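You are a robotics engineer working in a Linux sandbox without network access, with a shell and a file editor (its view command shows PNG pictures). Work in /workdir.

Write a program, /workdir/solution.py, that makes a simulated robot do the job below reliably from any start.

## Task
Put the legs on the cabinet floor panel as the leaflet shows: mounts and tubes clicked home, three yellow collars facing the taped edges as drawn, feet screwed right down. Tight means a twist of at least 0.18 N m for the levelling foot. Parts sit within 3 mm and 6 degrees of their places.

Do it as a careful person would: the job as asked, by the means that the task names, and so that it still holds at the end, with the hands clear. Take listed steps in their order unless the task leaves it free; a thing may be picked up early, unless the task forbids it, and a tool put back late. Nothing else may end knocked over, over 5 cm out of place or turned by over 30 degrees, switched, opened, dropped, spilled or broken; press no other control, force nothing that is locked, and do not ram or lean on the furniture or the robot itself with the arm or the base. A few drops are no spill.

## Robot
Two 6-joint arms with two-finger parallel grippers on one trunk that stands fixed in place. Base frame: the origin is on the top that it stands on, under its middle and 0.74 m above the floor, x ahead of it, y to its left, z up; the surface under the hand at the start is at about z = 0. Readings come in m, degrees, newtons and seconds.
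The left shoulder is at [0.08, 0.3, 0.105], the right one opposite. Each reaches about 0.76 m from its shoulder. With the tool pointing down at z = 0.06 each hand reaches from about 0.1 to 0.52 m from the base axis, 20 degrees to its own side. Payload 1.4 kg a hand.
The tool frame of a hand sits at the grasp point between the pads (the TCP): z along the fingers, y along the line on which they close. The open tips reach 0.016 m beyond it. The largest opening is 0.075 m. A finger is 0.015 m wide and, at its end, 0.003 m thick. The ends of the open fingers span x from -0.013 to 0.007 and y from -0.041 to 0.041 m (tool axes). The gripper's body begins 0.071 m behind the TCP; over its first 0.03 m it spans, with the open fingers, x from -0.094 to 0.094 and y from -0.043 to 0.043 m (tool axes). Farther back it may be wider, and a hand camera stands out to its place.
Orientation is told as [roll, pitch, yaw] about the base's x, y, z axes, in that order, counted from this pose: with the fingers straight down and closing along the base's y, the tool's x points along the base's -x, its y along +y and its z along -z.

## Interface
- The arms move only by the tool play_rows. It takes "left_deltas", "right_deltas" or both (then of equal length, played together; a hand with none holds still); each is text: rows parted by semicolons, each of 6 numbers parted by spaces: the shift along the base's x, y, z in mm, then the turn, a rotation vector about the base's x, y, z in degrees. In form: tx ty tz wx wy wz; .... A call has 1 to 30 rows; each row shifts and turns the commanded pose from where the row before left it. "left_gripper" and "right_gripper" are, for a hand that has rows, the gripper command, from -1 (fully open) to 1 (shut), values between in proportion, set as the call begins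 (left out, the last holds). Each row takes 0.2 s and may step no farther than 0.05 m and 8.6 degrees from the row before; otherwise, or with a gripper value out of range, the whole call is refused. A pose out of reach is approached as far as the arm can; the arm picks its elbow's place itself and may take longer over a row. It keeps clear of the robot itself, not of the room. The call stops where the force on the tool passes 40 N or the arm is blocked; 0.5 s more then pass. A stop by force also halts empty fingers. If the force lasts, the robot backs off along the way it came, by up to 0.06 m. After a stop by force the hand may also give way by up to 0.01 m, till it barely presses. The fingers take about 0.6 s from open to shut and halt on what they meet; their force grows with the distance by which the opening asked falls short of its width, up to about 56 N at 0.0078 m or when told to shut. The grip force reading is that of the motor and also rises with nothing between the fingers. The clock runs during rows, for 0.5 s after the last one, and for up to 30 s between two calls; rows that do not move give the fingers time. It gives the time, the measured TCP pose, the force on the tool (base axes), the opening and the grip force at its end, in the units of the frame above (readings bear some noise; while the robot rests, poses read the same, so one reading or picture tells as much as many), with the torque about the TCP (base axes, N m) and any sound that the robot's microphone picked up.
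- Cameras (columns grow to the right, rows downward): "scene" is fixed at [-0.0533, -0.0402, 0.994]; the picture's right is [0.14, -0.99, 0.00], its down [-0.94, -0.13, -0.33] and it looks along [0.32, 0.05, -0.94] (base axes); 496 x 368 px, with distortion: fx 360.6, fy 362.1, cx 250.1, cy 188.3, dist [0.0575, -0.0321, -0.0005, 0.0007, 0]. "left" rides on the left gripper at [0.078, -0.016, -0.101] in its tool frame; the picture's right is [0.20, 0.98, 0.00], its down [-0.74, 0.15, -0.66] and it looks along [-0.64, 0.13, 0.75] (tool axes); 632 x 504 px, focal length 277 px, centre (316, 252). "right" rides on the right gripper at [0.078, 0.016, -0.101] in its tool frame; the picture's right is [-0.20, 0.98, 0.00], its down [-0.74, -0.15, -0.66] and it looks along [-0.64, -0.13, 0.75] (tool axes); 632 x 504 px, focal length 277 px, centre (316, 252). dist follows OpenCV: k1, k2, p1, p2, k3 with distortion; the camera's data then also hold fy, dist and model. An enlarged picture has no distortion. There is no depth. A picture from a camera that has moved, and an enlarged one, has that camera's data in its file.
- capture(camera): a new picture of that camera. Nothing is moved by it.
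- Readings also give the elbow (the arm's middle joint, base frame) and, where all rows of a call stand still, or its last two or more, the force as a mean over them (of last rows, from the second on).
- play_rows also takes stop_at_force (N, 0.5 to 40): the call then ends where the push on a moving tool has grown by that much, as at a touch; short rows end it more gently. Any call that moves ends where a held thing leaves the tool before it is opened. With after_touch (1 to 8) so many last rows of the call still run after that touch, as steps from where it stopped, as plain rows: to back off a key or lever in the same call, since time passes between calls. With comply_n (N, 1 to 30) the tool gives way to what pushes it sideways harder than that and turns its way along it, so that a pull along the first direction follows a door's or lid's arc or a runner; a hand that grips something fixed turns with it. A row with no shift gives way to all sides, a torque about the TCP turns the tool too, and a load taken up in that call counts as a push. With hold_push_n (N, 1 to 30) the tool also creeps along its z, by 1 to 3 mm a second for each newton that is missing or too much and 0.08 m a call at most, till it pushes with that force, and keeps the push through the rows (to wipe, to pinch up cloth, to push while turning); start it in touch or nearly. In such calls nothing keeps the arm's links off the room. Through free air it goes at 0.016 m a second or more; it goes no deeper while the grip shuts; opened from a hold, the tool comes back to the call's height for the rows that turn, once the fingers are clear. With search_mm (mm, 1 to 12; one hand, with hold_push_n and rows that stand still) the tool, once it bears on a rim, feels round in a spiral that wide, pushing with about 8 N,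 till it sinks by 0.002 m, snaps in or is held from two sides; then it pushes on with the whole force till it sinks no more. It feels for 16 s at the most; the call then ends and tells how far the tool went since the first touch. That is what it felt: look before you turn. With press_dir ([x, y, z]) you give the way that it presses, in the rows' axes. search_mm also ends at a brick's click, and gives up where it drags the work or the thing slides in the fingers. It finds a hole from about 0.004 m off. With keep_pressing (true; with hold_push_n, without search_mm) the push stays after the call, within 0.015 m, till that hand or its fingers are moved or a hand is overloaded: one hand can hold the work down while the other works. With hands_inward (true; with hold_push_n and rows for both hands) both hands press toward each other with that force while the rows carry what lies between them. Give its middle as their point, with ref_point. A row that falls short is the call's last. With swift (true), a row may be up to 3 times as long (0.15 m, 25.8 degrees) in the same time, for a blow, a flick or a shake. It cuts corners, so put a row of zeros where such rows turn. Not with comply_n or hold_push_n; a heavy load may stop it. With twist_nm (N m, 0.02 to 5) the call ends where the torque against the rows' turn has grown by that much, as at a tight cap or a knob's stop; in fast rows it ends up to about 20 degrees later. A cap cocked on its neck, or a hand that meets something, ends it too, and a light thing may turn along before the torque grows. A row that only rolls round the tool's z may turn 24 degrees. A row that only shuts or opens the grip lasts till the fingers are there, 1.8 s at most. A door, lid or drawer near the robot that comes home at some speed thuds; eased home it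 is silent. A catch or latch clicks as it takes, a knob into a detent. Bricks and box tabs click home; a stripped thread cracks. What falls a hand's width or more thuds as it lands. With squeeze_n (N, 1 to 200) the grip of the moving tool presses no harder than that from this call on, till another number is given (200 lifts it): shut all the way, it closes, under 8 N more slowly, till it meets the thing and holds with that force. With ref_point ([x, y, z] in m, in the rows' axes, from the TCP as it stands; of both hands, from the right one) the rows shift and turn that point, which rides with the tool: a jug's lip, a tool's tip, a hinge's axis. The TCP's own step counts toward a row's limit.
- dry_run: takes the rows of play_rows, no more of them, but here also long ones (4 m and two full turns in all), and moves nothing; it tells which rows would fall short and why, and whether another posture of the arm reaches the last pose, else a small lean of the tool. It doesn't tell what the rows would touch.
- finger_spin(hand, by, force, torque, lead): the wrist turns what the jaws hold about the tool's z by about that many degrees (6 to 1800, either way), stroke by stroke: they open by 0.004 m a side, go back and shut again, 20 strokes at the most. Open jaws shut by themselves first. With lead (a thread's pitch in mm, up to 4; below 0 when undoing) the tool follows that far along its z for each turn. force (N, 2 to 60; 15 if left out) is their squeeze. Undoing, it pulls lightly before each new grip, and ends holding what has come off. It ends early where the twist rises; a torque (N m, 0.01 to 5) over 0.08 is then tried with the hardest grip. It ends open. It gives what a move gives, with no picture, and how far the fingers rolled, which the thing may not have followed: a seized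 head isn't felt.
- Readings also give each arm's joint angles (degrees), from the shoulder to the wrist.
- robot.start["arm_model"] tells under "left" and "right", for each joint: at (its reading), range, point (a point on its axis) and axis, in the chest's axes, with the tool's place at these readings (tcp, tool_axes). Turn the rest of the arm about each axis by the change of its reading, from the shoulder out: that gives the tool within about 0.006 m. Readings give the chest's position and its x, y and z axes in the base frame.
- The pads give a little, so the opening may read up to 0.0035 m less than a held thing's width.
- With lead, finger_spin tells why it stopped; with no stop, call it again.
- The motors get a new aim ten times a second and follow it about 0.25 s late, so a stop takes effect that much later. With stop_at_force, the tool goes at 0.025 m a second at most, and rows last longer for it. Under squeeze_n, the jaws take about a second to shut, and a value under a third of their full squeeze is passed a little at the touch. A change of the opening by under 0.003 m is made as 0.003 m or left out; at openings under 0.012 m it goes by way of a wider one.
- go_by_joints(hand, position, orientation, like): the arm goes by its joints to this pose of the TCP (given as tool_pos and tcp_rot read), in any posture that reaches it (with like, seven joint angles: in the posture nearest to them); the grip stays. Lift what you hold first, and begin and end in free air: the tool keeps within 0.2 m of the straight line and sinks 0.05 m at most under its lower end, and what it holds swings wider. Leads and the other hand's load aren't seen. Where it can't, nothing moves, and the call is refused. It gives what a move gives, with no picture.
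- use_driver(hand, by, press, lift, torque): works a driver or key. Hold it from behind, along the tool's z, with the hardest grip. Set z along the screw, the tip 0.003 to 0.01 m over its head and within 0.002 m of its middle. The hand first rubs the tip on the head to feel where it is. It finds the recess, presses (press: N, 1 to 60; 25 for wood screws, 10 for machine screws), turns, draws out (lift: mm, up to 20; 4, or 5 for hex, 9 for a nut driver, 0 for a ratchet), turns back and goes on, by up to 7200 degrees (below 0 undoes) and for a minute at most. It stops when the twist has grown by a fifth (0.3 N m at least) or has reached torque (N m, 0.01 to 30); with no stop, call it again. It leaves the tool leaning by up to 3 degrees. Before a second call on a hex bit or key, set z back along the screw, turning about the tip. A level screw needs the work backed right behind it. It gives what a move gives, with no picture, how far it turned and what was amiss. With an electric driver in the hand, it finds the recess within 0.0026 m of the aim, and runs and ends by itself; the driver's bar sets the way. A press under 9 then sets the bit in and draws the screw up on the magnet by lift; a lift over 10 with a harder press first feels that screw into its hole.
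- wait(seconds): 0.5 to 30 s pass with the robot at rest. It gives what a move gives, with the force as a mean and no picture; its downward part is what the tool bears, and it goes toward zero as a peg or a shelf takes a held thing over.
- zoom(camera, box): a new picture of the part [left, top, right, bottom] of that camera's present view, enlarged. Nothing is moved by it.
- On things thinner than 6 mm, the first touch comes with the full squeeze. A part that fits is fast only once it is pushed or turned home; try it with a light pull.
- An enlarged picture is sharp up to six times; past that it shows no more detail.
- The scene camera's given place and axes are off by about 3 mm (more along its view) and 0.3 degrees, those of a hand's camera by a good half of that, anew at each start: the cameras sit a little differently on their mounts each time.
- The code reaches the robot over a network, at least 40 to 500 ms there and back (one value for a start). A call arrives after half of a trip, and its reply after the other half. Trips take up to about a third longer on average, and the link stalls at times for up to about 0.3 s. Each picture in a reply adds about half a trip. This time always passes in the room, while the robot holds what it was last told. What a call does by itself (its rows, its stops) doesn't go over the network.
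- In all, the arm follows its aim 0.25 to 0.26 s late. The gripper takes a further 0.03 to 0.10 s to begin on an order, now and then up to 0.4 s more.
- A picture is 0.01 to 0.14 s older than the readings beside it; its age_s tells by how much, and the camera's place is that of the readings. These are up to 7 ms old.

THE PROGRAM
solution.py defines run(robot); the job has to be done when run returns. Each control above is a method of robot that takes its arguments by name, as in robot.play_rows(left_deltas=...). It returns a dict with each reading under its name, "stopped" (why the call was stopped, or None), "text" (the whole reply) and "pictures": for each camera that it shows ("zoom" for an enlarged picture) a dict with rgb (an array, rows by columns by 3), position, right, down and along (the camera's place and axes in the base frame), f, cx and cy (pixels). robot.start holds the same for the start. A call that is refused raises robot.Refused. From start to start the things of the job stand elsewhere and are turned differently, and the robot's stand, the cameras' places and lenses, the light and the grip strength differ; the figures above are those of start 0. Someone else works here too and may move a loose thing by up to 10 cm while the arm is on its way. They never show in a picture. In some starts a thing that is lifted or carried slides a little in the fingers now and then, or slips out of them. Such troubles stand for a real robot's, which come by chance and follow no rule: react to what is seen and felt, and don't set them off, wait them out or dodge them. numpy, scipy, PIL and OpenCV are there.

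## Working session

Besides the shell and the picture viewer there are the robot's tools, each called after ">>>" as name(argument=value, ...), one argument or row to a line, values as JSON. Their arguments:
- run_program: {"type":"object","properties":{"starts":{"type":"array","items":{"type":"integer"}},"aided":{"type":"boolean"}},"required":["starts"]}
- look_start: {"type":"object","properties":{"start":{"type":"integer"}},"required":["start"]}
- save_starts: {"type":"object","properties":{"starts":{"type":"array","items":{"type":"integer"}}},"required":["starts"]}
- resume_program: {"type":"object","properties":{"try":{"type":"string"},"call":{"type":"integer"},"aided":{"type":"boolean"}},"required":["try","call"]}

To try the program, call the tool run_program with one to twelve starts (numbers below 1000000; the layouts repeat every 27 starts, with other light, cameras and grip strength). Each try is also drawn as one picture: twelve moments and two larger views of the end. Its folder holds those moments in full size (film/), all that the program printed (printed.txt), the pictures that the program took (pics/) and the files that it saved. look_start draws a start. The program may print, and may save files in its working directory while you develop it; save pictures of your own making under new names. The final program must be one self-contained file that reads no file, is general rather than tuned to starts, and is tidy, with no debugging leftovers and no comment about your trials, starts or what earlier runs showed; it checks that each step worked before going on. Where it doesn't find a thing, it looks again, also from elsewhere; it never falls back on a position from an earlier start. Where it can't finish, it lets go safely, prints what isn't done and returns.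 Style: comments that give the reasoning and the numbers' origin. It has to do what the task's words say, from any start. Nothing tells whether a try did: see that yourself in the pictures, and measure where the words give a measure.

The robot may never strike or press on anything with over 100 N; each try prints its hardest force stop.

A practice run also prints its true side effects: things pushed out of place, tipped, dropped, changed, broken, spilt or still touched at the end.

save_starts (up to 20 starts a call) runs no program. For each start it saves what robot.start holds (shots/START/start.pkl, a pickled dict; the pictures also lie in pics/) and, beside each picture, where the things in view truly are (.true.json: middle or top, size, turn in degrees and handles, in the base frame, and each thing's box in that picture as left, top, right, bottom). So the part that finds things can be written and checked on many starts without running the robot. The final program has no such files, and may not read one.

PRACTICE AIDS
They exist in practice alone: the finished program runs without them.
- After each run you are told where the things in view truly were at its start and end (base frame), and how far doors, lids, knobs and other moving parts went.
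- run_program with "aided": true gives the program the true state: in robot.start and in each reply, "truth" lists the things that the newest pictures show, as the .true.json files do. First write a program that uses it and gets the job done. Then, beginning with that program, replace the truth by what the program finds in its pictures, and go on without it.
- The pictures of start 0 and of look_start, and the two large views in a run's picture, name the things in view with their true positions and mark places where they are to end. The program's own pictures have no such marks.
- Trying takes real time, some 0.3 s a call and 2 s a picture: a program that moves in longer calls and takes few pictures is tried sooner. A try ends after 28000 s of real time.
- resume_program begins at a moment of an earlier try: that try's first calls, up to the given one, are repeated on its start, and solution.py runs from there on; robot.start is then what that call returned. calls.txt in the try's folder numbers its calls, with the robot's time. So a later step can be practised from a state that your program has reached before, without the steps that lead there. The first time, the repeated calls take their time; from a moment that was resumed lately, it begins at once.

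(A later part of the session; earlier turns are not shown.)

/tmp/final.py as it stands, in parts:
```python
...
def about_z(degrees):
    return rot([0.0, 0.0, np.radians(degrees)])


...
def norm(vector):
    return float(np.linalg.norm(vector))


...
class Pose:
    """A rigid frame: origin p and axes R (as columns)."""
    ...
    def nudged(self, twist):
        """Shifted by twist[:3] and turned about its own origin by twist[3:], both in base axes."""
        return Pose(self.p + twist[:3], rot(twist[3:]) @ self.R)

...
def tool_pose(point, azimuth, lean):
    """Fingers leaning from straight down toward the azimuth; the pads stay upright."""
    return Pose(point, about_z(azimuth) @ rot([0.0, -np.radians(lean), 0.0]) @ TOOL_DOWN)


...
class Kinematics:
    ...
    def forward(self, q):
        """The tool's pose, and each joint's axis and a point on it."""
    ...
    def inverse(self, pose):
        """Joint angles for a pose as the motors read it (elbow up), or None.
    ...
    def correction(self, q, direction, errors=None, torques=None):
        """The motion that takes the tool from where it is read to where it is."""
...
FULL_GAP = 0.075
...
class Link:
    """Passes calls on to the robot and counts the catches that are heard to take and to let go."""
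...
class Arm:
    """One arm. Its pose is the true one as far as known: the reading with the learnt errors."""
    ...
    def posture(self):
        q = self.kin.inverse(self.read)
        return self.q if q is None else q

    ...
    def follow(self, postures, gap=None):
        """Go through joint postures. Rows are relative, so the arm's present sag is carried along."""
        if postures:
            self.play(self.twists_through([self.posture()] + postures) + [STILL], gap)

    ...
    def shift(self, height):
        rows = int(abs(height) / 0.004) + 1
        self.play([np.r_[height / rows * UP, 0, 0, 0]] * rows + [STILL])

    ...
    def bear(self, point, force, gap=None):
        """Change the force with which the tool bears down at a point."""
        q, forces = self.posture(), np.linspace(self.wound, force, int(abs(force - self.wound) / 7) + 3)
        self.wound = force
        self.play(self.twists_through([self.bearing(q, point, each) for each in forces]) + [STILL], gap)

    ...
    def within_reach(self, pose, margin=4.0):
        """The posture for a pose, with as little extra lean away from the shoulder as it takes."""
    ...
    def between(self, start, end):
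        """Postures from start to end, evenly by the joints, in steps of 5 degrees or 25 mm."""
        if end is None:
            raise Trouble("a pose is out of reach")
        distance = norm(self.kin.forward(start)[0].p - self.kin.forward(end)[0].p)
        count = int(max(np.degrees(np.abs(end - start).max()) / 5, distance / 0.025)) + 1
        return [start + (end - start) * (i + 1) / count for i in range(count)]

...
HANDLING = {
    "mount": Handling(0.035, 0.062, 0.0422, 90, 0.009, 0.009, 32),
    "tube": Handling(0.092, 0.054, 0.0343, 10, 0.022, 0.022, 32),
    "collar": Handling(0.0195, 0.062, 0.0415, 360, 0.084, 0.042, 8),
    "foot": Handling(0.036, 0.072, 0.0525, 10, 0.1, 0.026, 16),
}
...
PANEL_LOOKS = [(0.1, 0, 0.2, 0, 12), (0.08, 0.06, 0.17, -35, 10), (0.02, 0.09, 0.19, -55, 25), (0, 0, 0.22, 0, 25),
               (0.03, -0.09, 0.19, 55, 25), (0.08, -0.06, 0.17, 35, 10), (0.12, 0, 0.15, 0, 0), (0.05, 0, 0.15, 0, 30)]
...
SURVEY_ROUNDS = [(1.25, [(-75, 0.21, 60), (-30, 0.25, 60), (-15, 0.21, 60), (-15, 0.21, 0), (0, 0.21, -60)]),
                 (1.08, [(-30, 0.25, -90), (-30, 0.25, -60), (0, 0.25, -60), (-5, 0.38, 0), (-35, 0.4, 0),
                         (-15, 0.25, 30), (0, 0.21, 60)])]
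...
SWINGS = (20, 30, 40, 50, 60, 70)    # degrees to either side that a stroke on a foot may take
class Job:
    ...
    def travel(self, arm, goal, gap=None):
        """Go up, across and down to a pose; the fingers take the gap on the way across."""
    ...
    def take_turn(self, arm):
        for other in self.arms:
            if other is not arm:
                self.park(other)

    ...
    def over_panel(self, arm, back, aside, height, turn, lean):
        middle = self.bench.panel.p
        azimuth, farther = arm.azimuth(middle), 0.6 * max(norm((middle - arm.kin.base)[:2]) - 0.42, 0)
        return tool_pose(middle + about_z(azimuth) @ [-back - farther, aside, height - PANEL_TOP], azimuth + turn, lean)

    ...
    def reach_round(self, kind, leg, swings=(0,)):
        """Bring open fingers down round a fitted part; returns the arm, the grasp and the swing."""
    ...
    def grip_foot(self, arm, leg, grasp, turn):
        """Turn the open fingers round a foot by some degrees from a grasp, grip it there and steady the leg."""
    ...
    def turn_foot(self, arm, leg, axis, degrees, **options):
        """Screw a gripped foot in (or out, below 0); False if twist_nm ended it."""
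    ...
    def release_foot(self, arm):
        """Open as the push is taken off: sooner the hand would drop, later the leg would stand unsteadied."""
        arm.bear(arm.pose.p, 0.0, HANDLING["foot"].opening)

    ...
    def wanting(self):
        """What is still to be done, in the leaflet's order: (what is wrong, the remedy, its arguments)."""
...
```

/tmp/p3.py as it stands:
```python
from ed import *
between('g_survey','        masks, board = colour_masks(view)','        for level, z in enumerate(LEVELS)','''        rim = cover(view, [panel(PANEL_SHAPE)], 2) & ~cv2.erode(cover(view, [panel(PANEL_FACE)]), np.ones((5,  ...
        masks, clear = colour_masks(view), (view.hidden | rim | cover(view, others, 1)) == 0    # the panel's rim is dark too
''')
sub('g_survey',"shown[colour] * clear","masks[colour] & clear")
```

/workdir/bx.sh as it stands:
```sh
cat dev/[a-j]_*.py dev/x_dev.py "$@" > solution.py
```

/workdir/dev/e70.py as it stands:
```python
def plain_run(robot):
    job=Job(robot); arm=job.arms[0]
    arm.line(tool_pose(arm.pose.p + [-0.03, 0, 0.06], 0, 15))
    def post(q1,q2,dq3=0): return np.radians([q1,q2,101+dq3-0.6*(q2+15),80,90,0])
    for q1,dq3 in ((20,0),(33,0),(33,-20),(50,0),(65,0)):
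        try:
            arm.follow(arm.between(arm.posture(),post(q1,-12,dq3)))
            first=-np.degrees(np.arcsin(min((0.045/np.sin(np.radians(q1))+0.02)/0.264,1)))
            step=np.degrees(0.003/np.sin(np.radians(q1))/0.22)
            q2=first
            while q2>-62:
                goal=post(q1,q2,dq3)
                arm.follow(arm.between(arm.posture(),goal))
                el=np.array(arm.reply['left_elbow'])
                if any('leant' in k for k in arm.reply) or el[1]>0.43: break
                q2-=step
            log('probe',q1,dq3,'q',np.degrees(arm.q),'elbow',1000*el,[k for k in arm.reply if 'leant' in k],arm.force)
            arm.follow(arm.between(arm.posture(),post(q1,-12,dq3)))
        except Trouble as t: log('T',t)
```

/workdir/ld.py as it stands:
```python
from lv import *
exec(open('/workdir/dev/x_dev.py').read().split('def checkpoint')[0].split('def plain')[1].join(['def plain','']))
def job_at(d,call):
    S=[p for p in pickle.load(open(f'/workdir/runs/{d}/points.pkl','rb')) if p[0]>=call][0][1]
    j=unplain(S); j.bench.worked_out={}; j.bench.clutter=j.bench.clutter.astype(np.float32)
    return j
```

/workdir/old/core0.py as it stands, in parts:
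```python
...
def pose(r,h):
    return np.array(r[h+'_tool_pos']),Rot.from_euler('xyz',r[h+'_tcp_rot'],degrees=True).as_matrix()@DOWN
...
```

```bash
cd /workdir && wc -l p?.py; cat p3.py; nproc; free -g | head -2; cat dev/a_geom.py | sed -n 1,150p; cat dev/e_parts.py
```

```text
   37 p1.py
    8 p2.py
  327 p3.py
    9 pv.py
  381 total
from ed import *
# a_geom
sub('a_geom','import collections\n','''"""Fit four legs to a cabinet's floor panel, in the leaflet's order.

Mounts and tubes are pressed in until their catches are heard, three collars are slid on facing
the taped edges, and the feet are screwed down until the twist rises.

The arms are soft and their readings are off by millimetres and degrees, while the parts go in
with about a millimetre of play. So all is measured with the hands' cameras: the panel's holes
show each arm's errors, and just before a part goes in, both it and the panel are measured again
by their outlines. Job.work always takes the first step that is still wanting, so a dropped or
moved part, or a catch that has let go, is dealt with by looking again and carrying on.

Lengths are in m and angles in degrees (those of joints and twists in radians) unless told otherwise.
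"""
import collections
''')
sub('a_geom','UP = np.array([0.0, 0.0, 1.0])\n','# ---- Geometry ----\n\nUP = np.array([0.0, 0.0, 1.0])\n')
sub('b_kin','JOINTS = [0, 1, 3, 4, 5, 6] ','# ---- An arm\'s kinematics and errors ----\n\nJOINTS = [0, 1, 3, 4, 5, 6] ')
# c_holes
sub('c_holes',"# The panel's frame lies in","# ---- Finding the bare panel by its holes and tapes ----\n\n# The panel's frame lies in")
sub('c_holes','''TAPES = np.array([point for along in np.linspace(-0.04, 0.04, 17) for point in ([-0.115, along, 0], [along, -0.115, 0])])
''','''TAPES = np.array([point for along in np.linspace(-0.04, 0.04, 17)
                  for point in ([-0.115, along, 0], [along, -0.115, 0])])
''')
between('c_holes','''    stats, middles = stats[1:], middles[1:]''','''    return middles[good]''','''    sides, pixels, middles = stats[1:, 2:4], stats[1:, 4], middles[1:]
    downward = np.maximum(-view.rays(middles)[:, 2], 1e-3)
    area = np.pi * (HOLE_RADIUS * view.f * downward / (view.pose.p[2] - PANEL_TOP)) ** 2 * downward
    good = (pixels > 0.5 * area) & (pixels < 1.7 * area + 8) & (pixels > 6)
    good &= (pixels > 0.5 * sides.prod(1)) & view.inside(middles, sides.max(1)[:, None] / 2 + 1)    # round and whole
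''')
sub('c_holes','''        targets, start = spots[gaps.argmin(1)[hit]], pose
        fit = least_squares(lambda x: np.r_[(view.project(holes[hit], start.nudged(x)) - targets).ravel(), 0.1 * loose * x],
                            np.zeros(6), loss="soft_l1")
        pose = start.nudged(fit.x)
''','''        fit = least_squares(misfit, np.zeros(6), loss="soft_l1", args=(pose, holes[hit], spots[gaps.argmin(1)[hit]]))
        pose = pose.nudged(fit.x)
''')
sub('c_holes','''    spots, holes = dark_spots(view), panel(HOLES)
''','''    def misfit(twist, start, points, pixels):    # with a slight pull toward the start, for when the holes are few
        return np.r_[(view.project(points, start.nudged(twist)) - pixels).ravel(), 5 * twist[:3], 5 / 3 * twist[3:]]

    spots, holes = dark_spots(view), panel(HOLES)
''')
sub('c_holes','''    pose, loose = panel * seen.inv() * camera, np.r_[[1 / 0.02] * 3, [1 / 0.06] * 3]
''','''    pose = panel * seen.inv() * camera
''')
# d_fit
sub('d_fit','OUTLINE_STEP = 0.002\n','# ---- Fitting outlines to pictures ----\n\nOUTLINE_STEP = 0.002    # between the points at which an outline is compared with a picture\n')
sub('d_fit','''        return np.mean([sample(image, (pixels + side * normals[:, ::-1] * [1, -1])[:, None] + offsets[..., None] * normals[:, None])
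                        for side in (-1.5, 0, 1.5)], axis=0)
''','''        line, tangents = pixels[:, None] + offsets[..., None] * normals[:, None], normals[:, None, ::-1] * [1, -1]
        return np.mean([sample(image, line + side * tangents) for side in (-1.5, 0, 1.5)], axis=0)
''')
# e_parts
sub('e_parts','''# Each part's origin is on its axis, in the face that it stands on; sizes in mm, measured in
# close pictures. A collar's plate looks along its -x.
def rounded''','''# ---- The shapes of the parts and the hand ----

def rounded''')
sub('e_parts','''    return np.vstack([np.c_[np.vstack([circle(22, 0, 0, start, end, 4), circle(bore, 0, 0, start, end, 2)]), np.full(6, z)]
                      for bore, z in ((19.4, 0.6), (18.5, 15.1))]) / 1000


COLLAR_PLATE''','''    outside = circle(22, 0, 0, start, end, 4)
    return np.vstack([np.c_[np.vstack([outside, circle(bore, 0, 0, start, end, 2)]), np.full(6, z)]
                      for bore, z in ((19.4, 0.6), (18.5, 15.1))]) / 1000


# Each part's origin is on its axis, in the face that it stands on; sizes in mm, measured in
# close pictures. A collar's plate looks along its -x.
COLLAR_PLATE''')
sub('e_parts','''    "collar": [ring_sector(a, a + 20) for a in range(40, 320, 20)] + [prism''','''    "collar": [ring_sector(a, a + 20) for a in range(40, 320, 20)]
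    + [prism''')
sub('e_parts','''        rings = [prism(rectangle(x0, x1, side * 500 * gap, side * (500 * gap + thick)), z, z)[:4] for z, x0, x1, thick in FINGER_CUTS]
''','''        rings = [prism(rectangle(x0, x1, side * 500 * gap, side * (500 * gap + thick)), z, z)[:4]
                 for z, x0, x1, thick in FINGER_CUTS]
''')
# f_arm
sub('f_arm','STILL = np.zeros(6)\n','# ---- Moving an arm ----\n\nSTILL = np.zeros(6)\n')
sub('f_arm','''            self.note(self.link.call("play_rows", **{self.side + "_deltas": ";".join(rows[first:first + 30])}, **options))
''','''            options[self.side + "_deltas"] = ";".join(rows[first:first + 30])
            self.note(self.link.call("play_rows", **options))
''')
sub('f_arm','''        stops = [self.posture(), self.within_reach(pose.raised(rise + 0.06)), self.kin.solve(pose.raised(rise)), self.kin.solve(pose)]
''','''        stops = [self.posture(), self.within_reach(pose.raised(rise + 0.06)),
                 self.kin.solve(pose.raised(rise)), self.kin.solve(pose)]
''')
sub('f_arm','''        path = stops[:1] + [q for a, b, count in zip(stops, stops[1:], (12, 3, 2)) for q in np.linspace(a, b, count + 1)[1:]]
''','''        # Twelve rows only lead there; it is the last three that have to be reached.
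        path = stops[:1] + [q for a, b, count in zip(stops, stops[1:], (12, 3, 2))
                            for q in np.linspace(a, b, count + 1)[1:]]
''')
sub('f_arm','''            if self.force[2] > 4.5 or (done > 0.01 and step > 0.004 > 0.0015 > before - self.pose.p[2] and self.force[2] > 2):
''','''            stalled = done > 0.01 and step > 0.004 and before - self.pose.p[2] < 0.0015
            if self.force[2] > (2 if stalled else 4.5):    # friction alone reads up to about 4 N
''')
sub('f_arm','''            if self.kin.margin(aim) > 0 and norm(self.kin.forward(aim)[0].p - point) < 0.15 and self.own_clearance(aim) > 0:
''','''            beyond = norm(self.kin.forward(aim)[0].p - point)
            if self.kin.margin(aim) > 0 and beyond < 0.15 and self.own_clearance(aim) > 0:
''')
sub('f_arm','''        return self.play(self.twists_through([self.bearing(q, point, self.wound) for q in postures]) + [STILL], **options)
''','''        aims = [self.bearing(q, point, self.wound) for q in postures]
        return self.play(self.twists_through(aims) + [STILL], **options)
''')
sub('f_arm','''        gaps = np.array([lifted - upper * np.maximum(lifted @ upper, 0)[:, None], np.maximum(standing - [0, 0, 0.081], 0),
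                         np.maximum''','''        gaps = np.array([lifted - upper * np.maximum(lifted @ upper, 0)[:, None],
                         np.maximum(standing - [0, 0, 0.081], 0),
                         np.maximum''')
sub('f_arm','''        """Play twists (m, radians) as rows, cut to the allowed length; False if twist_nm ended them."""''','''        """Play twists as rows, cut to the allowed 0.05 m and 8.6 degrees; False if twist_nm ended them."""''')
# g_survey
sub('g_survey','# The table is mapped in cells','# ---- Finding the loose parts and what else is on the table ----\n\n# The table is mapped in cells')
sub('g_survey','''                by_turn = [np.mean([(disc_mean(grid, 0, r - 3) if r else 0) * len(LEVELS) / np.count_nonzero(PROFILES[kind])
                                    - disc_mean(grid, r + 4 if r else 0, max(r + 14, 30))
                                    for grid, r in zip(full, PROFILES[kind])], axis=0)]
            score, yaws = np.max(by_turn, axis=0), 15 * np.argmax(by_turn, axis=0)
            peaks = (score == cv2.dilate(score, np.ones((7, 7)))) & (score > (0.15 if lie == STANDING else 0.3)) & possible
            places += [(score[i, j], resting(kind, flat_pose(MAP_X[i], MAP_Y[j], PANEL_TOP * on_panel[i, j], yaws[i, j]), lie))
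                       for i, j in zip(*np.nonzero(peaks))]
''','''                by_turn = [profile_match(full, PROFILES[kind])]
            score, yaws = np.max(by_turn, axis=0), 15 * np.argmax(by_turn, axis=0)
            peaks = (score == cv2.dilate(score, np.ones((7, 7)))) & (score > (0.15 if lie == STANDING else 0.3))
            for i, j in np.argwhere(peaks & possible):
                ground = flat_pose(MAP_X[i], MAP_Y[j], PANEL_TOP * on_panel[i, j], yaws[i, j])
                places.append((score[i, j], resting(kind, ground, lie)))
''')
sub('g_survey','''def collar_match(grid, yaw):''','''def profile_match(grids, radii):
    """By how much the maps of all LEVELS are fuller within a standing part's radii than round them, at each cell."""
    within = [disc_mean(grid, 0, r - 3) for grid, r in zip(grids, radii) if r]
    around = [disc_mean(grid, r + 4 if r else 0, max(r + 14, 30)) for grid, r in zip(grids, radii)]
    return np.mean(within, axis=0) - np.mean(around, axis=0)


def collar_match(grid, yaw):''')
sub('g_survey','''        freedom = freedom_about(pose, frame, (spread, spread, 2.0 if leaning else 0.5), (0.1, 3.0 if leaning else 0.1, 8))
''','''        lift, lean = (2.0, 3.0) if leaning else (0.5, 0.1)
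        freedom = freedom_about(pose, frame, (spread, spread, lift), (0.1, lean, 8))
''')
sub('g_survey','''    part.pose, share, length = best_of(itertools.starmap(fit, itertools.product(spreads, turns)), 1.0 if part.fallen else 0.8)
''','''    fits = (fit(spread, turn) for spread in spreads for turn in turns)
    part.pose, share, length = best_of(fits, 1.0 if part.fallen else 0.8)
''')
sub('g_survey','''        rivals = [(score, rival) for score, rival, place in places
                  if norm((place - spot)[:2]) < 0.015 and rival not in tried and (rival.kind in missing or not rival.fallen)]
''','''        rivals = [(score, rival) for score, rival, place in places if norm((place - spot)[:2]) < 0.015
                  and rival not in tried and (rival.kind in missing or not rival.fallen)]
''')
sub('g_survey','''    return fit_outline([view], pieces, start, freedom_about(start, start, (2, 2, 1), (0.15, 0.15, 1)), (), (0, 1, 5), 0.0004)
''','''    freedom = freedom_about(start, start, (2, 2, 1), (0.15, 0.15, 1))
    return fit_outline([view], pieces, start, freedom, (), (0, 1, 5), 0.0004)
''')
sub('g_survey','''    found = [part for part in found
             if any((other.kind, other.lie) == (part.kind, part.lie) and norm(other.pose.p - part.pose.p) < 0.012 for other in known)]
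''','''    found = [part for part in found if any((other.kind, other.lie) == (part.kind, part.lie)
                                           and norm(other.pose.p - part.pose.p) < 0.012 for other in known)]
''')
# h_plan
sub('h_plan','# How each kind is held and where','# ---- Choosing arms, grasps and routes ----\n\n# How each kind is held and where')
sub('h_plan','''LEANS, TURNS = (-42, -35, -28, -21, -14, -7, 0, 8, 15, 20, 25, 30, 35, 42, 50), range(0, 360, 10)    # of a grasp, in degrees
''','''LEANS = (-42, -35, -28, -21, -14, -7, 0, 8, 15, 20, 25, 30, 35, 42, 50)    # of a grasp, from straight down
TURNS = range(0, 360, 10)    # of a grasp, about the part's axis
''')
sub('h_plan','''PARKED = np.array([0.27, 0.33, 0.23])    # the idle left hand: up and aside, but not beyond the mat, where other things stand
''','''# The idle left hand: up and aside, but not beyond the mat, where other things stand.
PARKED = np.array([0.27, 0.33, 0.23])
''')
sub('h_plan','''# for each leg, kind: its height and turn, as a pose in its seat's frame''','''# for each leg, {kind: its pose in its seat's frame}''')
sub('h_plan','''        return [Part(kind, self.pose_of(kind, leg)) for leg, parts in enumerate(self.fitted) if leg != but_leg for kind in parts]
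''','''        return [Part(kind, self.pose_of(kind, leg)) for leg in range(4) if leg != but_leg for kind in self.fitted[leg]]
''')
sub('h_plan','''0, 0) for hole in HOLES[4 * leg:4 * leg + 4]]''','''0, 0)
                                    for hole in HOLES[4 * leg:4 * leg + 4]]''')
sub('h_plan','''        cells = np.clip(np.round((points[:, :2] - [MAP_X[0], MAP_Y[0]]) / CELL).astype(int), 0, np.array(self.clutter.shape) - 1)
        heights = self.clutter[cells[:, 0], cells[:, 1]]
''','''        cells = np.round((points[:, :2] - [MAP_X[0], MAP_Y[0]]) / CELL).astype(int)
        heights = self.clutter[tuple(np.clip(cells, 0, np.array(self.clutter.shape) - 1).T)]
''')
sub('h_plan','''        # The other arm stands at the mirror image of this one's stand, and the robot keeps the fingers' roots 0.11 m from it.
''','''        # The other arm's stand mirrors this one's, and the robot keeps the fingers' roots 0.11 m from it.
''')
sub('h_plan','''        return (shortfall(margin, 10, 6) + shortfall(own, 0.014, 0.005) + shortfall(other, 0.125, 0.02) + shortfall(idle, 0.17, 0.02)
                + shortfall(room, 0.03, 0.01) + shortfall(known, 0.013, 0.005) + min(shortfall(unknown, 0.005, 0.01), 8.0)
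''','''        return (shortfall(margin, 10, 6) + shortfall(own, 0.014, 0.005) + shortfall(other, 0.125, 0.02)
                + shortfall(idle, 0.17, 0.02) + shortfall(room, 0.03, 0.01)
                + shortfall(known, 0.013, 0.005) + min(shortfall(unknown, 0.005, 0.01), 8.0)
''')
sub('h_plan','''def shortfall(have, want, unit):
''','''def shortfall(have, want, unit):
    """A cost that is 0 where there is enough and 1 where a unit is missing."""
''')
sub('h_plan','''        places += [here + about_z(way) @ [far, 0, 0] for far, way in ((0, 0), (0.04, 0), (0.05, -45), (0.05, 45), (0.08, -20))
                   if here[2] < (0.01 if far else 0.02)]
''','''        nearby = ((0, 0), (0.04, 0), (0.05, -45), (0.05, 45), (0.08, -20))
        places += [here + about_z(way) @ [far, 0, 0] for far, way in nearby if here[2] < (0.01 if far else 0.02)]
''')
sub('h_plan','''* tipped(part.kind, *lie) for place in self.resting_places(part) for yaw in range(0, 360, 20)]''','''* tipped(part.kind, *lie)
                 for place in self.resting_places(part) for yaw in range(0, 360, 20)]''')
sub('h_plan','''            onward = 0.0 if upright else 2.0 + np.min([costs(False, grip, side) + costs(True, grip, side).min()
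                                                       for grip in grips for side in sides
                                                       if np.isfinite(costs(True, grip, side).min())] or [np.inf], axis=0)
< truncated lines 206-231 >
... look.''')
sub('i_job','''        self.bench = Bench(flat_pose(0.32, 0.09, PANEL_TOP))    # where the search for the panel begins
''','''        self.bench = Bench(flat_pose(0.32, 0.09, PANEL_TOP))    # only where the search begins: in both hands' reach
''')
sub('i_job','''            points, lowest = np.vstack([points, arm.hold(np.vstack(SHAPES[arm.part.kind])[::3])]), min(arm.pose.p[2], goal.p[2])
''','''            points = np.vstack([points, arm.hold(np.vstack(SHAPES[arm.part.kind])[::3])])
            lowest = min(arm.pose.p[2], goal.p[2])
''')
sub('i_job','''        """Take an empty hand to one (arm, pose) after another, leaving out those that it can't get to; yields the arm."""
        for arm, pose in itertools.islice(((arm, pose) for arm, pose in stations if not arm.part and self.way(arm, pose, FULL_GAP)), most):
''','''        """Take an empty hand to one (arm, pose) after another, so far as it can get there; yields the arm."""
        possible = ((arm, pose) for arm, pose in stations if not arm.part and self.way(arm, pose, FULL_GAP))
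        for arm, pose in itertools.islice(possible, most):
''')
sub('i_job','''            pose, share, _ = best_of((panel_near(view, bench.pieces(), bench.panel, reach) for reach in (0.006, 0.12)), 0.7)
''','''            fits = (panel_near(view, bench.pieces(), bench.panel, reach) for reach in (0.006, 0.12))
            pose, share, _ = best_of(fits, 0.7)
''')
sub('i_job','''        others = solids_of(bench.loose)
        for spread in (2.0, 5.0):
            freedom = freedom_about(bench.panel, bench.seat("mount", leg), (spread, spread, 1), (0.15, 0.15, 0.4 * spread))
''','''        others, seat = solids_of(bench.loose), bench.seat("mount", leg)
        for spread in (2.0, 5.0):
            freedom = freedom_about(bench.panel, seat, (spread, spread, 1), (0.15, 0.15, 0.4 * spread))
''')
sub('i_job','''        if part.kind == "collar":    # at the plate's end of its play, it can slip off the tube's bead and tip by 4 degrees
''','''        # At the plate's end of its play, a collar can slip off the tube's bead and tip by 4 degrees.
        if part.kind == "collar":
''')
sub('i_job','''            costs = np.array([np.max([np.roll(costs, turn // 10, axis=2) for turn in range(-swing, swing + 1, 10)], axis=0)
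                              + 150 / max(swing, 10) for swing in swings])
''','''            costs = np.array([np.max([np.roll(costs, k, axis=2) for k in range(-swing // 10, swing // 10 + 1)], axis=0)
                              + 150 / max(swing, 10) for swing in swings])
''')
between('i_job','''            log('   stance',''','''        raise Trouble(f"a {kind} is out of reach")''','''            log('   stance', self.arms[a].side, LEANS[b], 10 * k, swings[s], round(costs.min(), 1))
            arm, swing = self.arms[a], swings[s]
            if all(self.gets_to(arm, pose * grasp_on(kind, TURNS[k] + end, LEANS[b]), 0.01) for end in {-swing, swing}):
                return arm, grasp_on(kind, TURNS[k], LEANS[b]), swing
''')
between('i_job','''        others = solids_of(Part(name, seen * bench.pose_of(name, other))''','''        if kind == "collar":
            others.append''','''        # The feet overhang all else, and parts of its own colour merge with it.
        others = solids_of(Part(name, seen * bench.pose_of(name, other))
                           for other in range(4) for name in bench.fitted[other]
                           if (name, other) != (kind, leg) and (name == "foot" or COLOURS[name] == COLOURS[kind]))
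''')
sub('i_job','''        if not -55 < left <= 0 and not self.turn_foot(arm, leg, axis, min(left + 5, room) if left > 0 else room, twist_nm=0.24):
            room, start, self.turned[leg] = room - (self.turned[leg] - start), FREE_TURN + 5, FREE_TURN + 5
            arm.bear(axis, STEADYING)
        # The wrist adds 0.17 N m for each degree that the foot doesn't follow. Binding takes 0.3 N m.
        for _ in range(50):
            if not -55 < FREE_TURN - self.turned[leg] <= 0 or self.turned[leg] - start > room + 3:
                break
''','''        degrees = min(left + 5, room) if left > 0 else room
        if not self.nearly_down(leg) and not self.turn_foot(arm, leg, axis, degrees, twist_nm=0.24):
            room -= self.turned[leg] - start
            start = self.turned[leg] = FREE_TURN + 5
            arm.bear(axis, STEADYING)
        # The wrist adds 0.17 N m for each degree that the foot doesn't follow. Binding takes 0.3 N m
        # and the joints' friction up to 0.15, so a reading of 0.42 is well over the 0.18 asked for.
        for _ in range(50):
            if not self.nearly_down(leg) or self.turned[leg] - start > room + 3:
                break
''')
sub('i_job','''    def stroke(self, arm, leg, axis, room):''','''    def nearly_down(self, leg):
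        """Whether, by the count of its turns, a foot is about to bind."""
        return FREE_TURN <= self.turned[leg] < FREE_TURN + 55

    def stroke(self, arm, leg, axis, room):''')
sub('i_job','''        costs = [bench.stance_cost(arm, pose * arm.hold.inv(), 0.025, points, posts) + bench.regret(arm, pose * arm.hold.inv())
                 for pose in poses]
''','''        tools = [pose * arm.hold.inv() for pose in poses]
        costs = [bench.stance_cost(arm, tool, 0.025, points, posts) + bench.regret(arm, tool) for tool in tools]
''')
between('i_job','''    def finish(self):''','''def run(robot):''','''    def finish(self):
        """Put down what is held, take the hands clear and tell how the job stands."""
        for arm in self.arms:
            for _ in range(2):
                with contextlib.suppress(Trouble):
                    if arm.part:
                        self.put_back(arm)
            with contextlib.suppress(Trouble):
                if arm.part:    # no good place was found for it, so it goes onto whatever is below
                    arm.sink(0.25)
            with contextlib.suppress(Trouble):
                if arm.part:
                    self.let_go(arm)
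                else:
                    arm.grip(arm.opening)
            with contextlib.suppress(Trouble):
                self.park(arm)
        faults = sorted(self.doubts | {fault for fault, _, _ in self.wanting()})
        if faults:
            print(f"Not done: {'; '.join(faults)}.")
        else:
            print("Done: four legs are clicked home, with their collars and tight feet.")


''')
sub('i_job','''        if self.repeats > 1:    # surveys have shown twice over what this check took for gone
''','''        if self.repeats > 1:    # the check below is misled if looking round keeps finding the part that it misses
''')
sub('i_job','    # The job\n','    # The order of the work\n')
2
               total        used        free      shared  buff/cache   available
Mem:               3           0           3           0           0           3
"""Fit four legs to a cabinet's floor panel, in the leaflet's order.

Mounts and tubes are pressed in until their catches are heard, three collars are slid on facing
the taped edges, and the feet are screwed down until the twist rises.

The arms are soft and their readings are off by millimetres and degrees, while the parts go in
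with about a millimetre of play. So all is measured with the hands' cameras: the panel's holes
show each arm's errors, and just before a part goes in, both it and the panel are measured again
by their outlines. Job.work always takes the first step that is still wanting, so a dropped or
moved part, or a catch that has let go, is dealt with by looking again and carrying on.

Lengths are in m and angles in degrees (those of joints and twists in radians) unless told otherwise.
"""
import collections
import contextlib
import functools
import itertools
import re

import cv2
import numpy as np
from scipy.optimize import least_squares
from scipy.spatial.transform import Rotation

# ---- Geometry ----

UP = np.array([0.0, 0.0, 1.0])
TOOL_DOWN = np.diag([-1.0, 1.0, -1.0])    # tool axes at roll = pitch = yaw = 0


def rot(vector):
    """Rotation matrix of a rotation vector (radians)."""
    return cv2.Rodrigues(np.asarray(vector, float))[0]


def rotvec(matrix):
    return Rotation.from_matrix(matrix).as_rotvec()


def about_z(degrees):
    return rot([0.0, 0.0, np.radians(degrees)])


def wrap(degrees, period=360.0):
    return (degrees + period / 2) % period - period / 2


def heading(vector):
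    return np.degrees(np.arctan2(vector[1], vector[0]))


def norm(vector):
    return float(np.linalg.norm(vector))


def angle_about(axis, a, b):
    """The turn (radians) about the axis from direction a to direction b."""
    across = [axis[1] * a[2] - axis[2] * a[1], axis[2] * a[0] - axis[0] * a[2], axis[0] * a[1] - axis[1] * a[0]]
    return np.arctan2(b @ across, a @ b - (a @ axis) * (b @ axis))


class Pose:
    """A rigid frame: origin p and axes R (as columns)."""

    def __init__(self, p=(0, 0, 0), R=None):
        self.p = np.array(p, float)
        self.R = np.eye(3) if R is None else np.array(R, float)

    def __mul__(self, other):
        return Pose(self.p + self.R @ other.p, self.R @ other.R)

    def __call__(self, points):
        return np.asarray(points, float) @ self.R.T + self.p

    def inv(self):
        return Pose(-self.R.T @ self.p, self.R.T)

    def shifted(self, shift):
        return Pose(self.p + shift, self.R)

    def raised(self, height):
        return Pose(self.p + height * UP, self.R)

    def nudged(self, twist):
        """Shifted by twist[:3] and turned about its own origin by twist[3:], both in base axes."""
        return Pose(self.p + twist[:3], rot(twist[3:]) @ self.R)

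    def twist_to(self, other):
        return np.r_[other.p - self.p, rotvec(other.R @ self.R.T)]

    def turned_about(self, point, turn):
        return Pose(point + turn @ (self.p - point), turn @ self.R)

    @property
    def yaw(self):
        return heading(self.R[:, 0])

    @property
    def tilt(self):
        return np.degrees(np.arccos(np.clip(self.R[2, 2], -1, 1)))


def flat_pose(x, y, z, yaw=0.0):
    return Pose((x, y, z), about_z(yaw))


def tool_pose(point, azimuth, lean):
    """Fingers leaning from straight down toward the azimuth; the pads stay upright."""
    return Pose(point, about_z(azimuth) @ rot([0.0, -np.radians(lean), 0.0]) @ TOOL_DOWN)


class View:
    """A picture without distortion, with the camera's corrected pose (right, down, along)."""

    def __init__(self, picture):
        self.rgb = np.ascontiguousarray(picture["rgb"])
        self.f = float(picture["f"])
        self.centre = np.array([picture["cx"], picture["cy"]], float)
        axes = np.array([picture["right"], picture["down"], picture["along"]], float).T
        self.pose = self.given = Pose(picture["position"], Rotation.from_matrix(axes).as_matrix())
        self.size = np.array(self.rgb.shape[1::-1])
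        self.shades, self.masks = {}, {}
        self.hidden = np.zeros(self.rgb.shape[:2], np.uint8)    # 1 where the robot is in the way

    def project(self, points, pose=None):
        pose = pose or self.pose
        local = (np.asarray(points, float) - pose.p) @ pose.R
        return local[..., :2] / np.maximum(local[..., 2:], 1e-3) * self.f + self.centre

    def depth(self, points):
        return (points - self.pose.p) @ self.pose.R[:, 2]

    def scale(self, point):
        """Pixels a metre at a point; nothing of interest is nearer than the fingertips."""
        return self.f / max(self.depth(point), 0.12)

    def rays(self, pixels):
        flat = (np.asarray(pixels, float) - self.centre) / self.f
        return np.concatenate([flat, np.ones(flat.shape[:-1] + (1,))], -1) @ self.pose.R.T

    def inside(self, pixels, border=2):
        return np.all((pixels > border) & (pixels < self.size - 1 - border), axis=-1)

    def box_round(self, points):
        """A part of the picture, of its shape and at least 0.4 of its size, that holds the points."""
        pixels = self.project(points)
        low, high = np.clip(pixels.min(0), 0, self.size), np.clip(pixels.max(0), 0, self.size)
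        half = self.size / 2 * np.clip(1.1 * ((high - low) / self.size).max(), 0.4, 1.0)
        middle = np.clip((low + high) / 2, half, self.size - half)
        return [int(round(edge)) for edge in np.r_[middle - half, middle + half]]


# ---- The shapes of the parts and the hand ----

def rounded_square(half, radius):
    inner = half - radius
    return np.vstack([circle(radius, inner * np.sign(np.cos(np.radians(a + 45))),
                             inner * np.sign(np.sin(np.radians(a + 45))), a, a + 90, 6) for a in (0, 90, 180, 270)])


def ring_sector(start, end):
    """A convex piece of a collar's ring, whose bore widens downward."""
    outside = circle(22, 0, 0, start, end, 4)
    return np.vstack([np.c_[np.vstack([outside, circle(bore, 0, 0, start, end, 2)]), np.full(6, z)]
                      for bore, z in ((19.4, 0.6), (18.5, 15.1))]) / 1000


# Each part's origin is on its axis, in the face that it stands on; sizes in mm, measured in
# close pictures. A collar's plate looks along its -x.
COLLAR_PLATE = prism(rectangle(-30.7, -27.1, -19.8, 19.8), 0.2, 23.8)
SHAPES = {
    "mount": [np.vstack([prism(rounded_square(29, 7), 9.4, 12.5), prism(rounded_square(28.5, 7), 9, 13)]),
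              lathe((22.5, 13), (22.5, 34.4), (21.9, 35))]
    + [lathe((2.8, 0), (3.8, 1.5), (3.8, 9), x=1000 * x, y=1000 * y) for x, y, _ in PEG_PLACES],
    "tube": [lathe((17, 0), (18, 1), (18, 103.4), (17.4, 104)), lathe((20.5, 57), (21, 57.5), (21, 61.5), (20.5, 62))],
    "collar": [ring_sector(a, a + 20) for a in range(40, 320, 20)]
    + [prism(circle(2.05, 15.8, y, count=12), 0.6, 15.1) for y in (13.2, -13.2)]
    + [COLLAR_PLATE, prism(rectangle(-27.1, -21.3, -6, 6), 0.6, 15.1)],
    "foot": [lathe((25.7, 27), (26.7, 28), (26.7, 38.8), (25.7, 41)), lathe((11.3, 0), (13, 2), (13, 27))],
}
TUBE_NECK = lathe((17.5, 77), (17.5, 104))    # what stands out of a collar and hides its far side
HEIGHTS = {"mount": 0.035, "tube": 0.104, "collar": 0.024, "foot": 0.041}
COLOURS = {"mount": "black", "tube": "black", "collar": "yellow", "foot": "black"}
PANEL_SHAPE = prism(rectangle(-133, 133, -132, 132), -18, 0)
PANEL_FACE = np.linspace(PANEL_SHAPE[4:], np.roll(PANEL_SHAPE[4:], 1, 0), 12, endpoint=False).reshape(-1, 3)
# Cuts through a finger at the tool's z: its span in x and its thickness (mm), measured from the other hand's camera.
FINGER_CUTS = np.array([(-72, -90, 10, 30), (-56, -90, 10, 30), (-30, -42, 9, 12), (16, -6, 6, 3)])


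def hand_solids(gap):
    """Fingers and body in the tool's frame."""
    solids = [prism(rectangle(-92, 10, -43, 43), -101, -71)]
    for side in (1, -1):
        rings = [prism(rectangle(x0, x1, side * 500 * gap, side * (500 * gap + thick)), z, z)[:4]
                 for z, x0, x1, thick in FINGER_CUTS]
        solids += [np.vstack(pair) for pair in zip(rings, rings[1:])]
    return solids
```

```bash
cd /workdir && cat > ksim.py <<'E'
# Kinematic replay of the whole job from the state after the survey: no robot, no pictures.
from ld import *
import time
def checkpoint(j): pass
MOVES=[]
def log(*a,**k):
    if a[0]=='MOVE': MOVES.append(f"{a[1][0]}{'-' if a[2] is None else a[2]}{a[3][0]}:{a[4]}")
    if a[0]=='   stance': MOVES.append(f"s{a[1][0]}{a[4]}:{a[5]}")
    if a[0]=='TROUBLE': MOVES.append(f"TROUBLE({a[1]})")
WORST={}; PHASE=['']
def kplay(self,twists,gap=None,**o):
    if gap is not None:
        self.opening=gap or self.opening; self.gap=gap if gap else self.want
    for t in twists:
        n=int(max(norm(t[:3])/.01,norm(t[3:])/.04))+1
        for _ in range(n):
            self.read=self.read.nudged(t/n); q=self.kin.inverse(self.read)
            if q is not None:
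                self.q=q
                if self.side=='left':
                    y=self.kin.forward(q)[2][2][1]
                    if y>WORST.get(PHASE[0],0): WORST[PHASE[0]]=y
    self.fix=self.kin.correction(self.q,self.direction); self.pose=self.fix*self.read*self.kin.jaws
    if self.part: self.part.pose=self.pose*self.hold
    return True
Arm.play=kplay
Arm.would_reach=lambda s,p,r:True
def kpress(s,point,done):
    q=s.posture(); s.bear(point,30); s.bear(point,0); s.link.clicks+=0 if done() else 1
Arm.press=lambda s,point,done: (s.bear(point,10),s.bear(point,0),setattr(s.link,'clicks',s.link.clicks+(not done()) ) if done.__code__.co_names[0]=='link' else 0)
def ksink(s,most,lowest=0.0,**k): s.shift(-most if not lowest else lowest-s.pose.p[2]); return most
Arm.sink=ksink
Job.sight_panel=lambda s,arm,leg:(s.bench.panel,None)
Job.sight_held=lambda s,arm:None
def sl(s,arm,part): arm.want=HANDLING[part.kind].width
Job.sight_loose=sl
def sf(s,arm,kind,leg): arm.want=HANDLING[kind].width; return Pose(),1.0,0.0
Job.sight_fitted=sf
def kscrew(s,leg):
    arm,grasp,swing=s.reach_round('foot',leg,SWINGS)
    axis=s.grip_foot(arm,leg,grasp,swing); s.turn_foot(arm,leg,axis,2*swing); s.release_foot(arm)
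    s.bench.fitted[leg]['foot']=Pose(); s.tight.add(leg)
    if len(s.tight)==4: s.aligned.clear()
Job.screw=kscrew
def stations(j):
    PHASE[0]='cal'
    for arm in j.arms[:1]:
        j.take_turn(arm)
        for look in PANEL_LOOKS:
            p=j.look_posture(arm,look) if hasattr(j,'look_posture') else arm.within_reach(j.over_panel(arm,*look))
            if p is not None: arm.follow(arm.between(arm.posture(),p))
        PHASE[0]='sur'
        for least,looks in SURVEY_ROUNDS:
            for azimuth,distance,turn in looks:
                point=arm.kin.base*[1,1,0]+about_z(azimuth*arm.outward)@[distance,0,0.19]
                j.travel(arm,tool_pose(point,(azimuth+turn)*arm.outward,0),FULL_GAP)
def runs_by_layout():
    out={}
    for d in sorted(glob.glob('/workdir/runs/05[78]_*')+glob.glob('/workdir/runs/060_*')):
        out[int(d.split('start')[1])%27]=os.path.basename(d)
    return out
def simulate(d,shift=None):
    j=job_at(d,1); WORST.clear(); MOVES.clear(); t=time.time()
    j.link=Link(None)
    for a in j.arms: a.link=j.link; a.reply={'time':0,'text':''}; a.force=np.zeros(3); a.want=.04
    if shift: shift(j)
    try:
        stations(j)
        for _ in range(60):
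            if not j.wanting(): break
            _,remedy,args=j.wanting()[0]; PHASE[0]=remedy.__name__[:3]+(args[0][0] if args and isinstance(args[0],str) else '')
            j.bench.worked_out.clear(); remedy(*args)
    except Trouble as e: MOVES.append(f'TROUBLE({e})')
    print(d,int(d.split('start')[1])%27,round(j.bench.edge,3),{k:round(1000*v) for k,v in WORST.items()},round(time.time()-t),'s\n    ',' '.join(MOVES),flush=True)
if __name__=='__main__':
    R=runs_by_layout()
    for l in map(int,sys.argv[1:]): simulate(R[l])
E
(timeout 560 python3 ksim.py 0 3 4 6 8 9 10 > v/k1.txt 2>&1 &) ; timeout 560 python3 ksim.py 13 14 16 17 18 19 > v/k2.txt 2>&1; sleep 20; cat v/k1.txt v/k2.txt
```

```text
058_start108 0 0.408 {'cal': 334, 'sur': 333, 'sec': 300, 'carm': 336, 'cart': 310, 'carc': 320, 'ali': 372, 'carf': 368, 'ksc': 358} 86 s
     
058_start111 3 0.412 {'cal': 287, 'sur': 333, 'sec': 300, 'carm': 372, 'cart': 300, 'carc': 301, 'ali': 325, 'carf': 324, 'ksc': 310} 84 s
     
060_start139 4 0.408 {'cal': 303, 'sur': 338, 'carm': 362} 20 s
     TROUBLE(there is no mount within reach)
060_start141 6 0.408 {'cal': 319, 'sur': 333, 'carm': 348} 23 s
     TROUBLE(there is no mount within reach)
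058_start116 8 0.408 {'cal': 306, 'sur': 319, 'sec': 300, 'carm': 357, 'cart': 309, 'carc': 306, 'ali': 347, 'carf': 346, 'ksc': 316} 75 s
     
060_start144 9 0.408 {'cal': 291, 'sur': 331, 'sec': 301, 'carm': 307, 'cart': 302, 'carc': 311, 'ali': 329, 'carf': 328, 'ksc': 300} 87 s
     
060_start145 10 0.408 {'cal': 314, 'sur': 324, 'sec': 301, 'carm': 331, 'cart': 301, 'carc': 317, 'ali': 344, 'carf': 343, 'ksc': 305} 115 s
     
060_start148 13 0.408 {'cal': 354, 'sur': 353, 'sec': 301, 'carm': 316, 'cart': 304, 'carc': 344, 'ali': 390, 'carf': 388, 'ksc': 346} 77 s
     
060_start149 14 0.408 {'cal': 304, 'sur': 324, 'sec': 300, 'carm': 361, 'cart': 301, 'carc': 316, 'ali': 335, 'carf': 334, 'ksc': 311} 85 s
     
060_start151 16 0.408 {'cal': 337, 'sur': 336, 'sec': 294, 'carm': 332, 'cart': 310, 'carc': 327, 'ali': 376, 'carf': 372, 'ksc': 362} 93 s
     
060_start152 17 0.408 {'cal': 302, 'sur': 333, 'sec': 301, 'carm': 358, 'cart': 300, 'carc': 310, 'ali': 334, 'carf': 333, 'ksc': 309} 70 s
     
058_start126 18 0.408 {'cal': 321, 'sur': 329, 'sec': 300, 'carm': 362, 'cart': 311, 'carc': 308, 'ali': 355, 'carf': 352, 'ksc': 340} 98 s
     
058_start127 19 0.408 {'cal': 332, 'sur': 331, 'sec': 300, 'carm': 363, 'cart': 301, 'carc': 322, 'ali': 374, 'carf': 371, 'ksc': 343} 101 s
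     
```

```bash
cd /workdir && sed -i 's/for q1,dq3 in .*/for q1,dq3 in ((36,-20),(50,-20)):/; s/while q2>-62/while q2>-44/; s/el\[1\]>0.43/el[1]>0.39/' dev/e70.py && sh bx.sh dev/e70.py; grep "MOVE\|TROUBLE\|^survey" runs/060_start139/log.txt | head -8 | cut -c1-330; grep "MOVE\|TROUBLE\|^survey" runs/060_start141/log.txt | head -8 | cut -c1-330
```

```text
survey 15 15 0.408 [('c', 405, 237, 0), ('c', 470, 329, -1), ('c', 374, 327, 0), ('m', 291, 251, 0), ('m', 250, 351, -1), ('m', 182, 259, -1), ('m', 149, 170, -1), ('t', 380, -158, -2), ('t', 474, -138, 0), ('t', 392, -245, 0), ('f', 299, -136, -1), ('f', 255, -247, -1), ('f', 212, -157, -1), ('f', 118, -167, 0), ('t', 524, -219
MOVE mount 2 left 0.2 [290.76 250.82   0.09] lean 0 t 85.3 plans 0 (0, 0) goal [270.35 -34.52   9.  ] 0
TROUBLE a mount isn't where it was
survey 15 15 0.408 [('c', 407, 236, 0), ('c', 376, 327, -2), ('c', 471, 328, 0), ('t', 392, -245, -1), ('m', 149, 169, -1), ('f', 298, -136, -1), ('t', 379, -158, -1), ('m', 183, 259, -1), ('m', 250, 351, -1), ('t', 475, -138, -1), ('f', 212, -157, -1), ('f', 255, -247, -1), ('f', 118, -167, -1), ('t', 525, -219, -2), ('m', 264,
MOVE mount 1 left 0.4 [148.72 169.17  -1.38] lean 0 t 154.7 plans 0 (0, 0) goal [452.65 145.05   9.  ] 0
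MOVE mount 2 left 0.8 [263.61 273.97  -0.41] lean 0 t 223.3 plans 0 (0, 0) goal [271.37 -34.7    9.  ] 0
MOVE mount 3 left 1.1 [182.77 259.14  -1.38] lean 21 t 272.9 plans 0 (0, 0) goal [275.81 150.04   9.  ] 0
MOVE mount 0 left 2.3 [250.48 350.52  -1.07] lean 20 t 324.1 plans 0 (0, 0) goal [447.26 -37.58   9.  ] 0
survey 15 15 0.408 [('c', 358, 355, 0), ('c', 483, 219, 0), ('c', 427, 222, 0), ('m', 248, 326, -1), ('m', 282, 242, -1), ('m', 162, 329, 0), ('t', 399, -156, -1), ('t', 494, -145, 0), ('t', 395, -235, -1), ('f', 191, -154, 0), ('m', 156, 234, -1), ('f', 300, -154, -1), ('f', 319, -256, -1), ('t', 500, -221, 1), ('f', 232, -273,
MOVE mount 1 left 0.1 [247.78 326.41  -0.61] lean 0 t 90.1 plans 0 (0, 0) goal [399.18 121.88   9.  ] 0
TROUBLE a mount isn't where it was
survey 15 15 0.408 [('c', 359, 355, -1), ('c', 429, 221, -1), ('c', 484, 218, 0), ('t', 395, -235, 0), ('f', 301, -155, -1), ('t', 400, -156, -1), ('m', 156, 234, 0), ('m', 163, 328, 0), ('f', 191, -154, -1), ('m', 282, 241, -1), ('t', 497, -144, -2), ('f', 232, -273, 0), ('t', 501, -221, 0), ('f', 319, -257, -1), ('m', 278, 320
MOVE mount 1 left 0.1 [282.28 240.99  -1.08] lean 0 t 162.5 plans 0 (0, 0) goal [400.21 122.19   9.  ] 0
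MOVE mount 2 left 0.3 [156.15 234.26  -0.12] lean 0 t 242.3 plans 0 (0, 0) goal [211.34 -49.11   9.  ] 0
MOVE mount 0 left 0.6 [278.09 319.88  -0.72] lean 15 t 293.1 plans 0 (0, 0) goal [387.52 -61.52   9.  ] 0
MOVE mount 3 left 4.7 [162.58 328.28   0.08] lean 35 t 339.8 plans 0 (0, 0) goal [223.23 134.33   9.  ] 0
```

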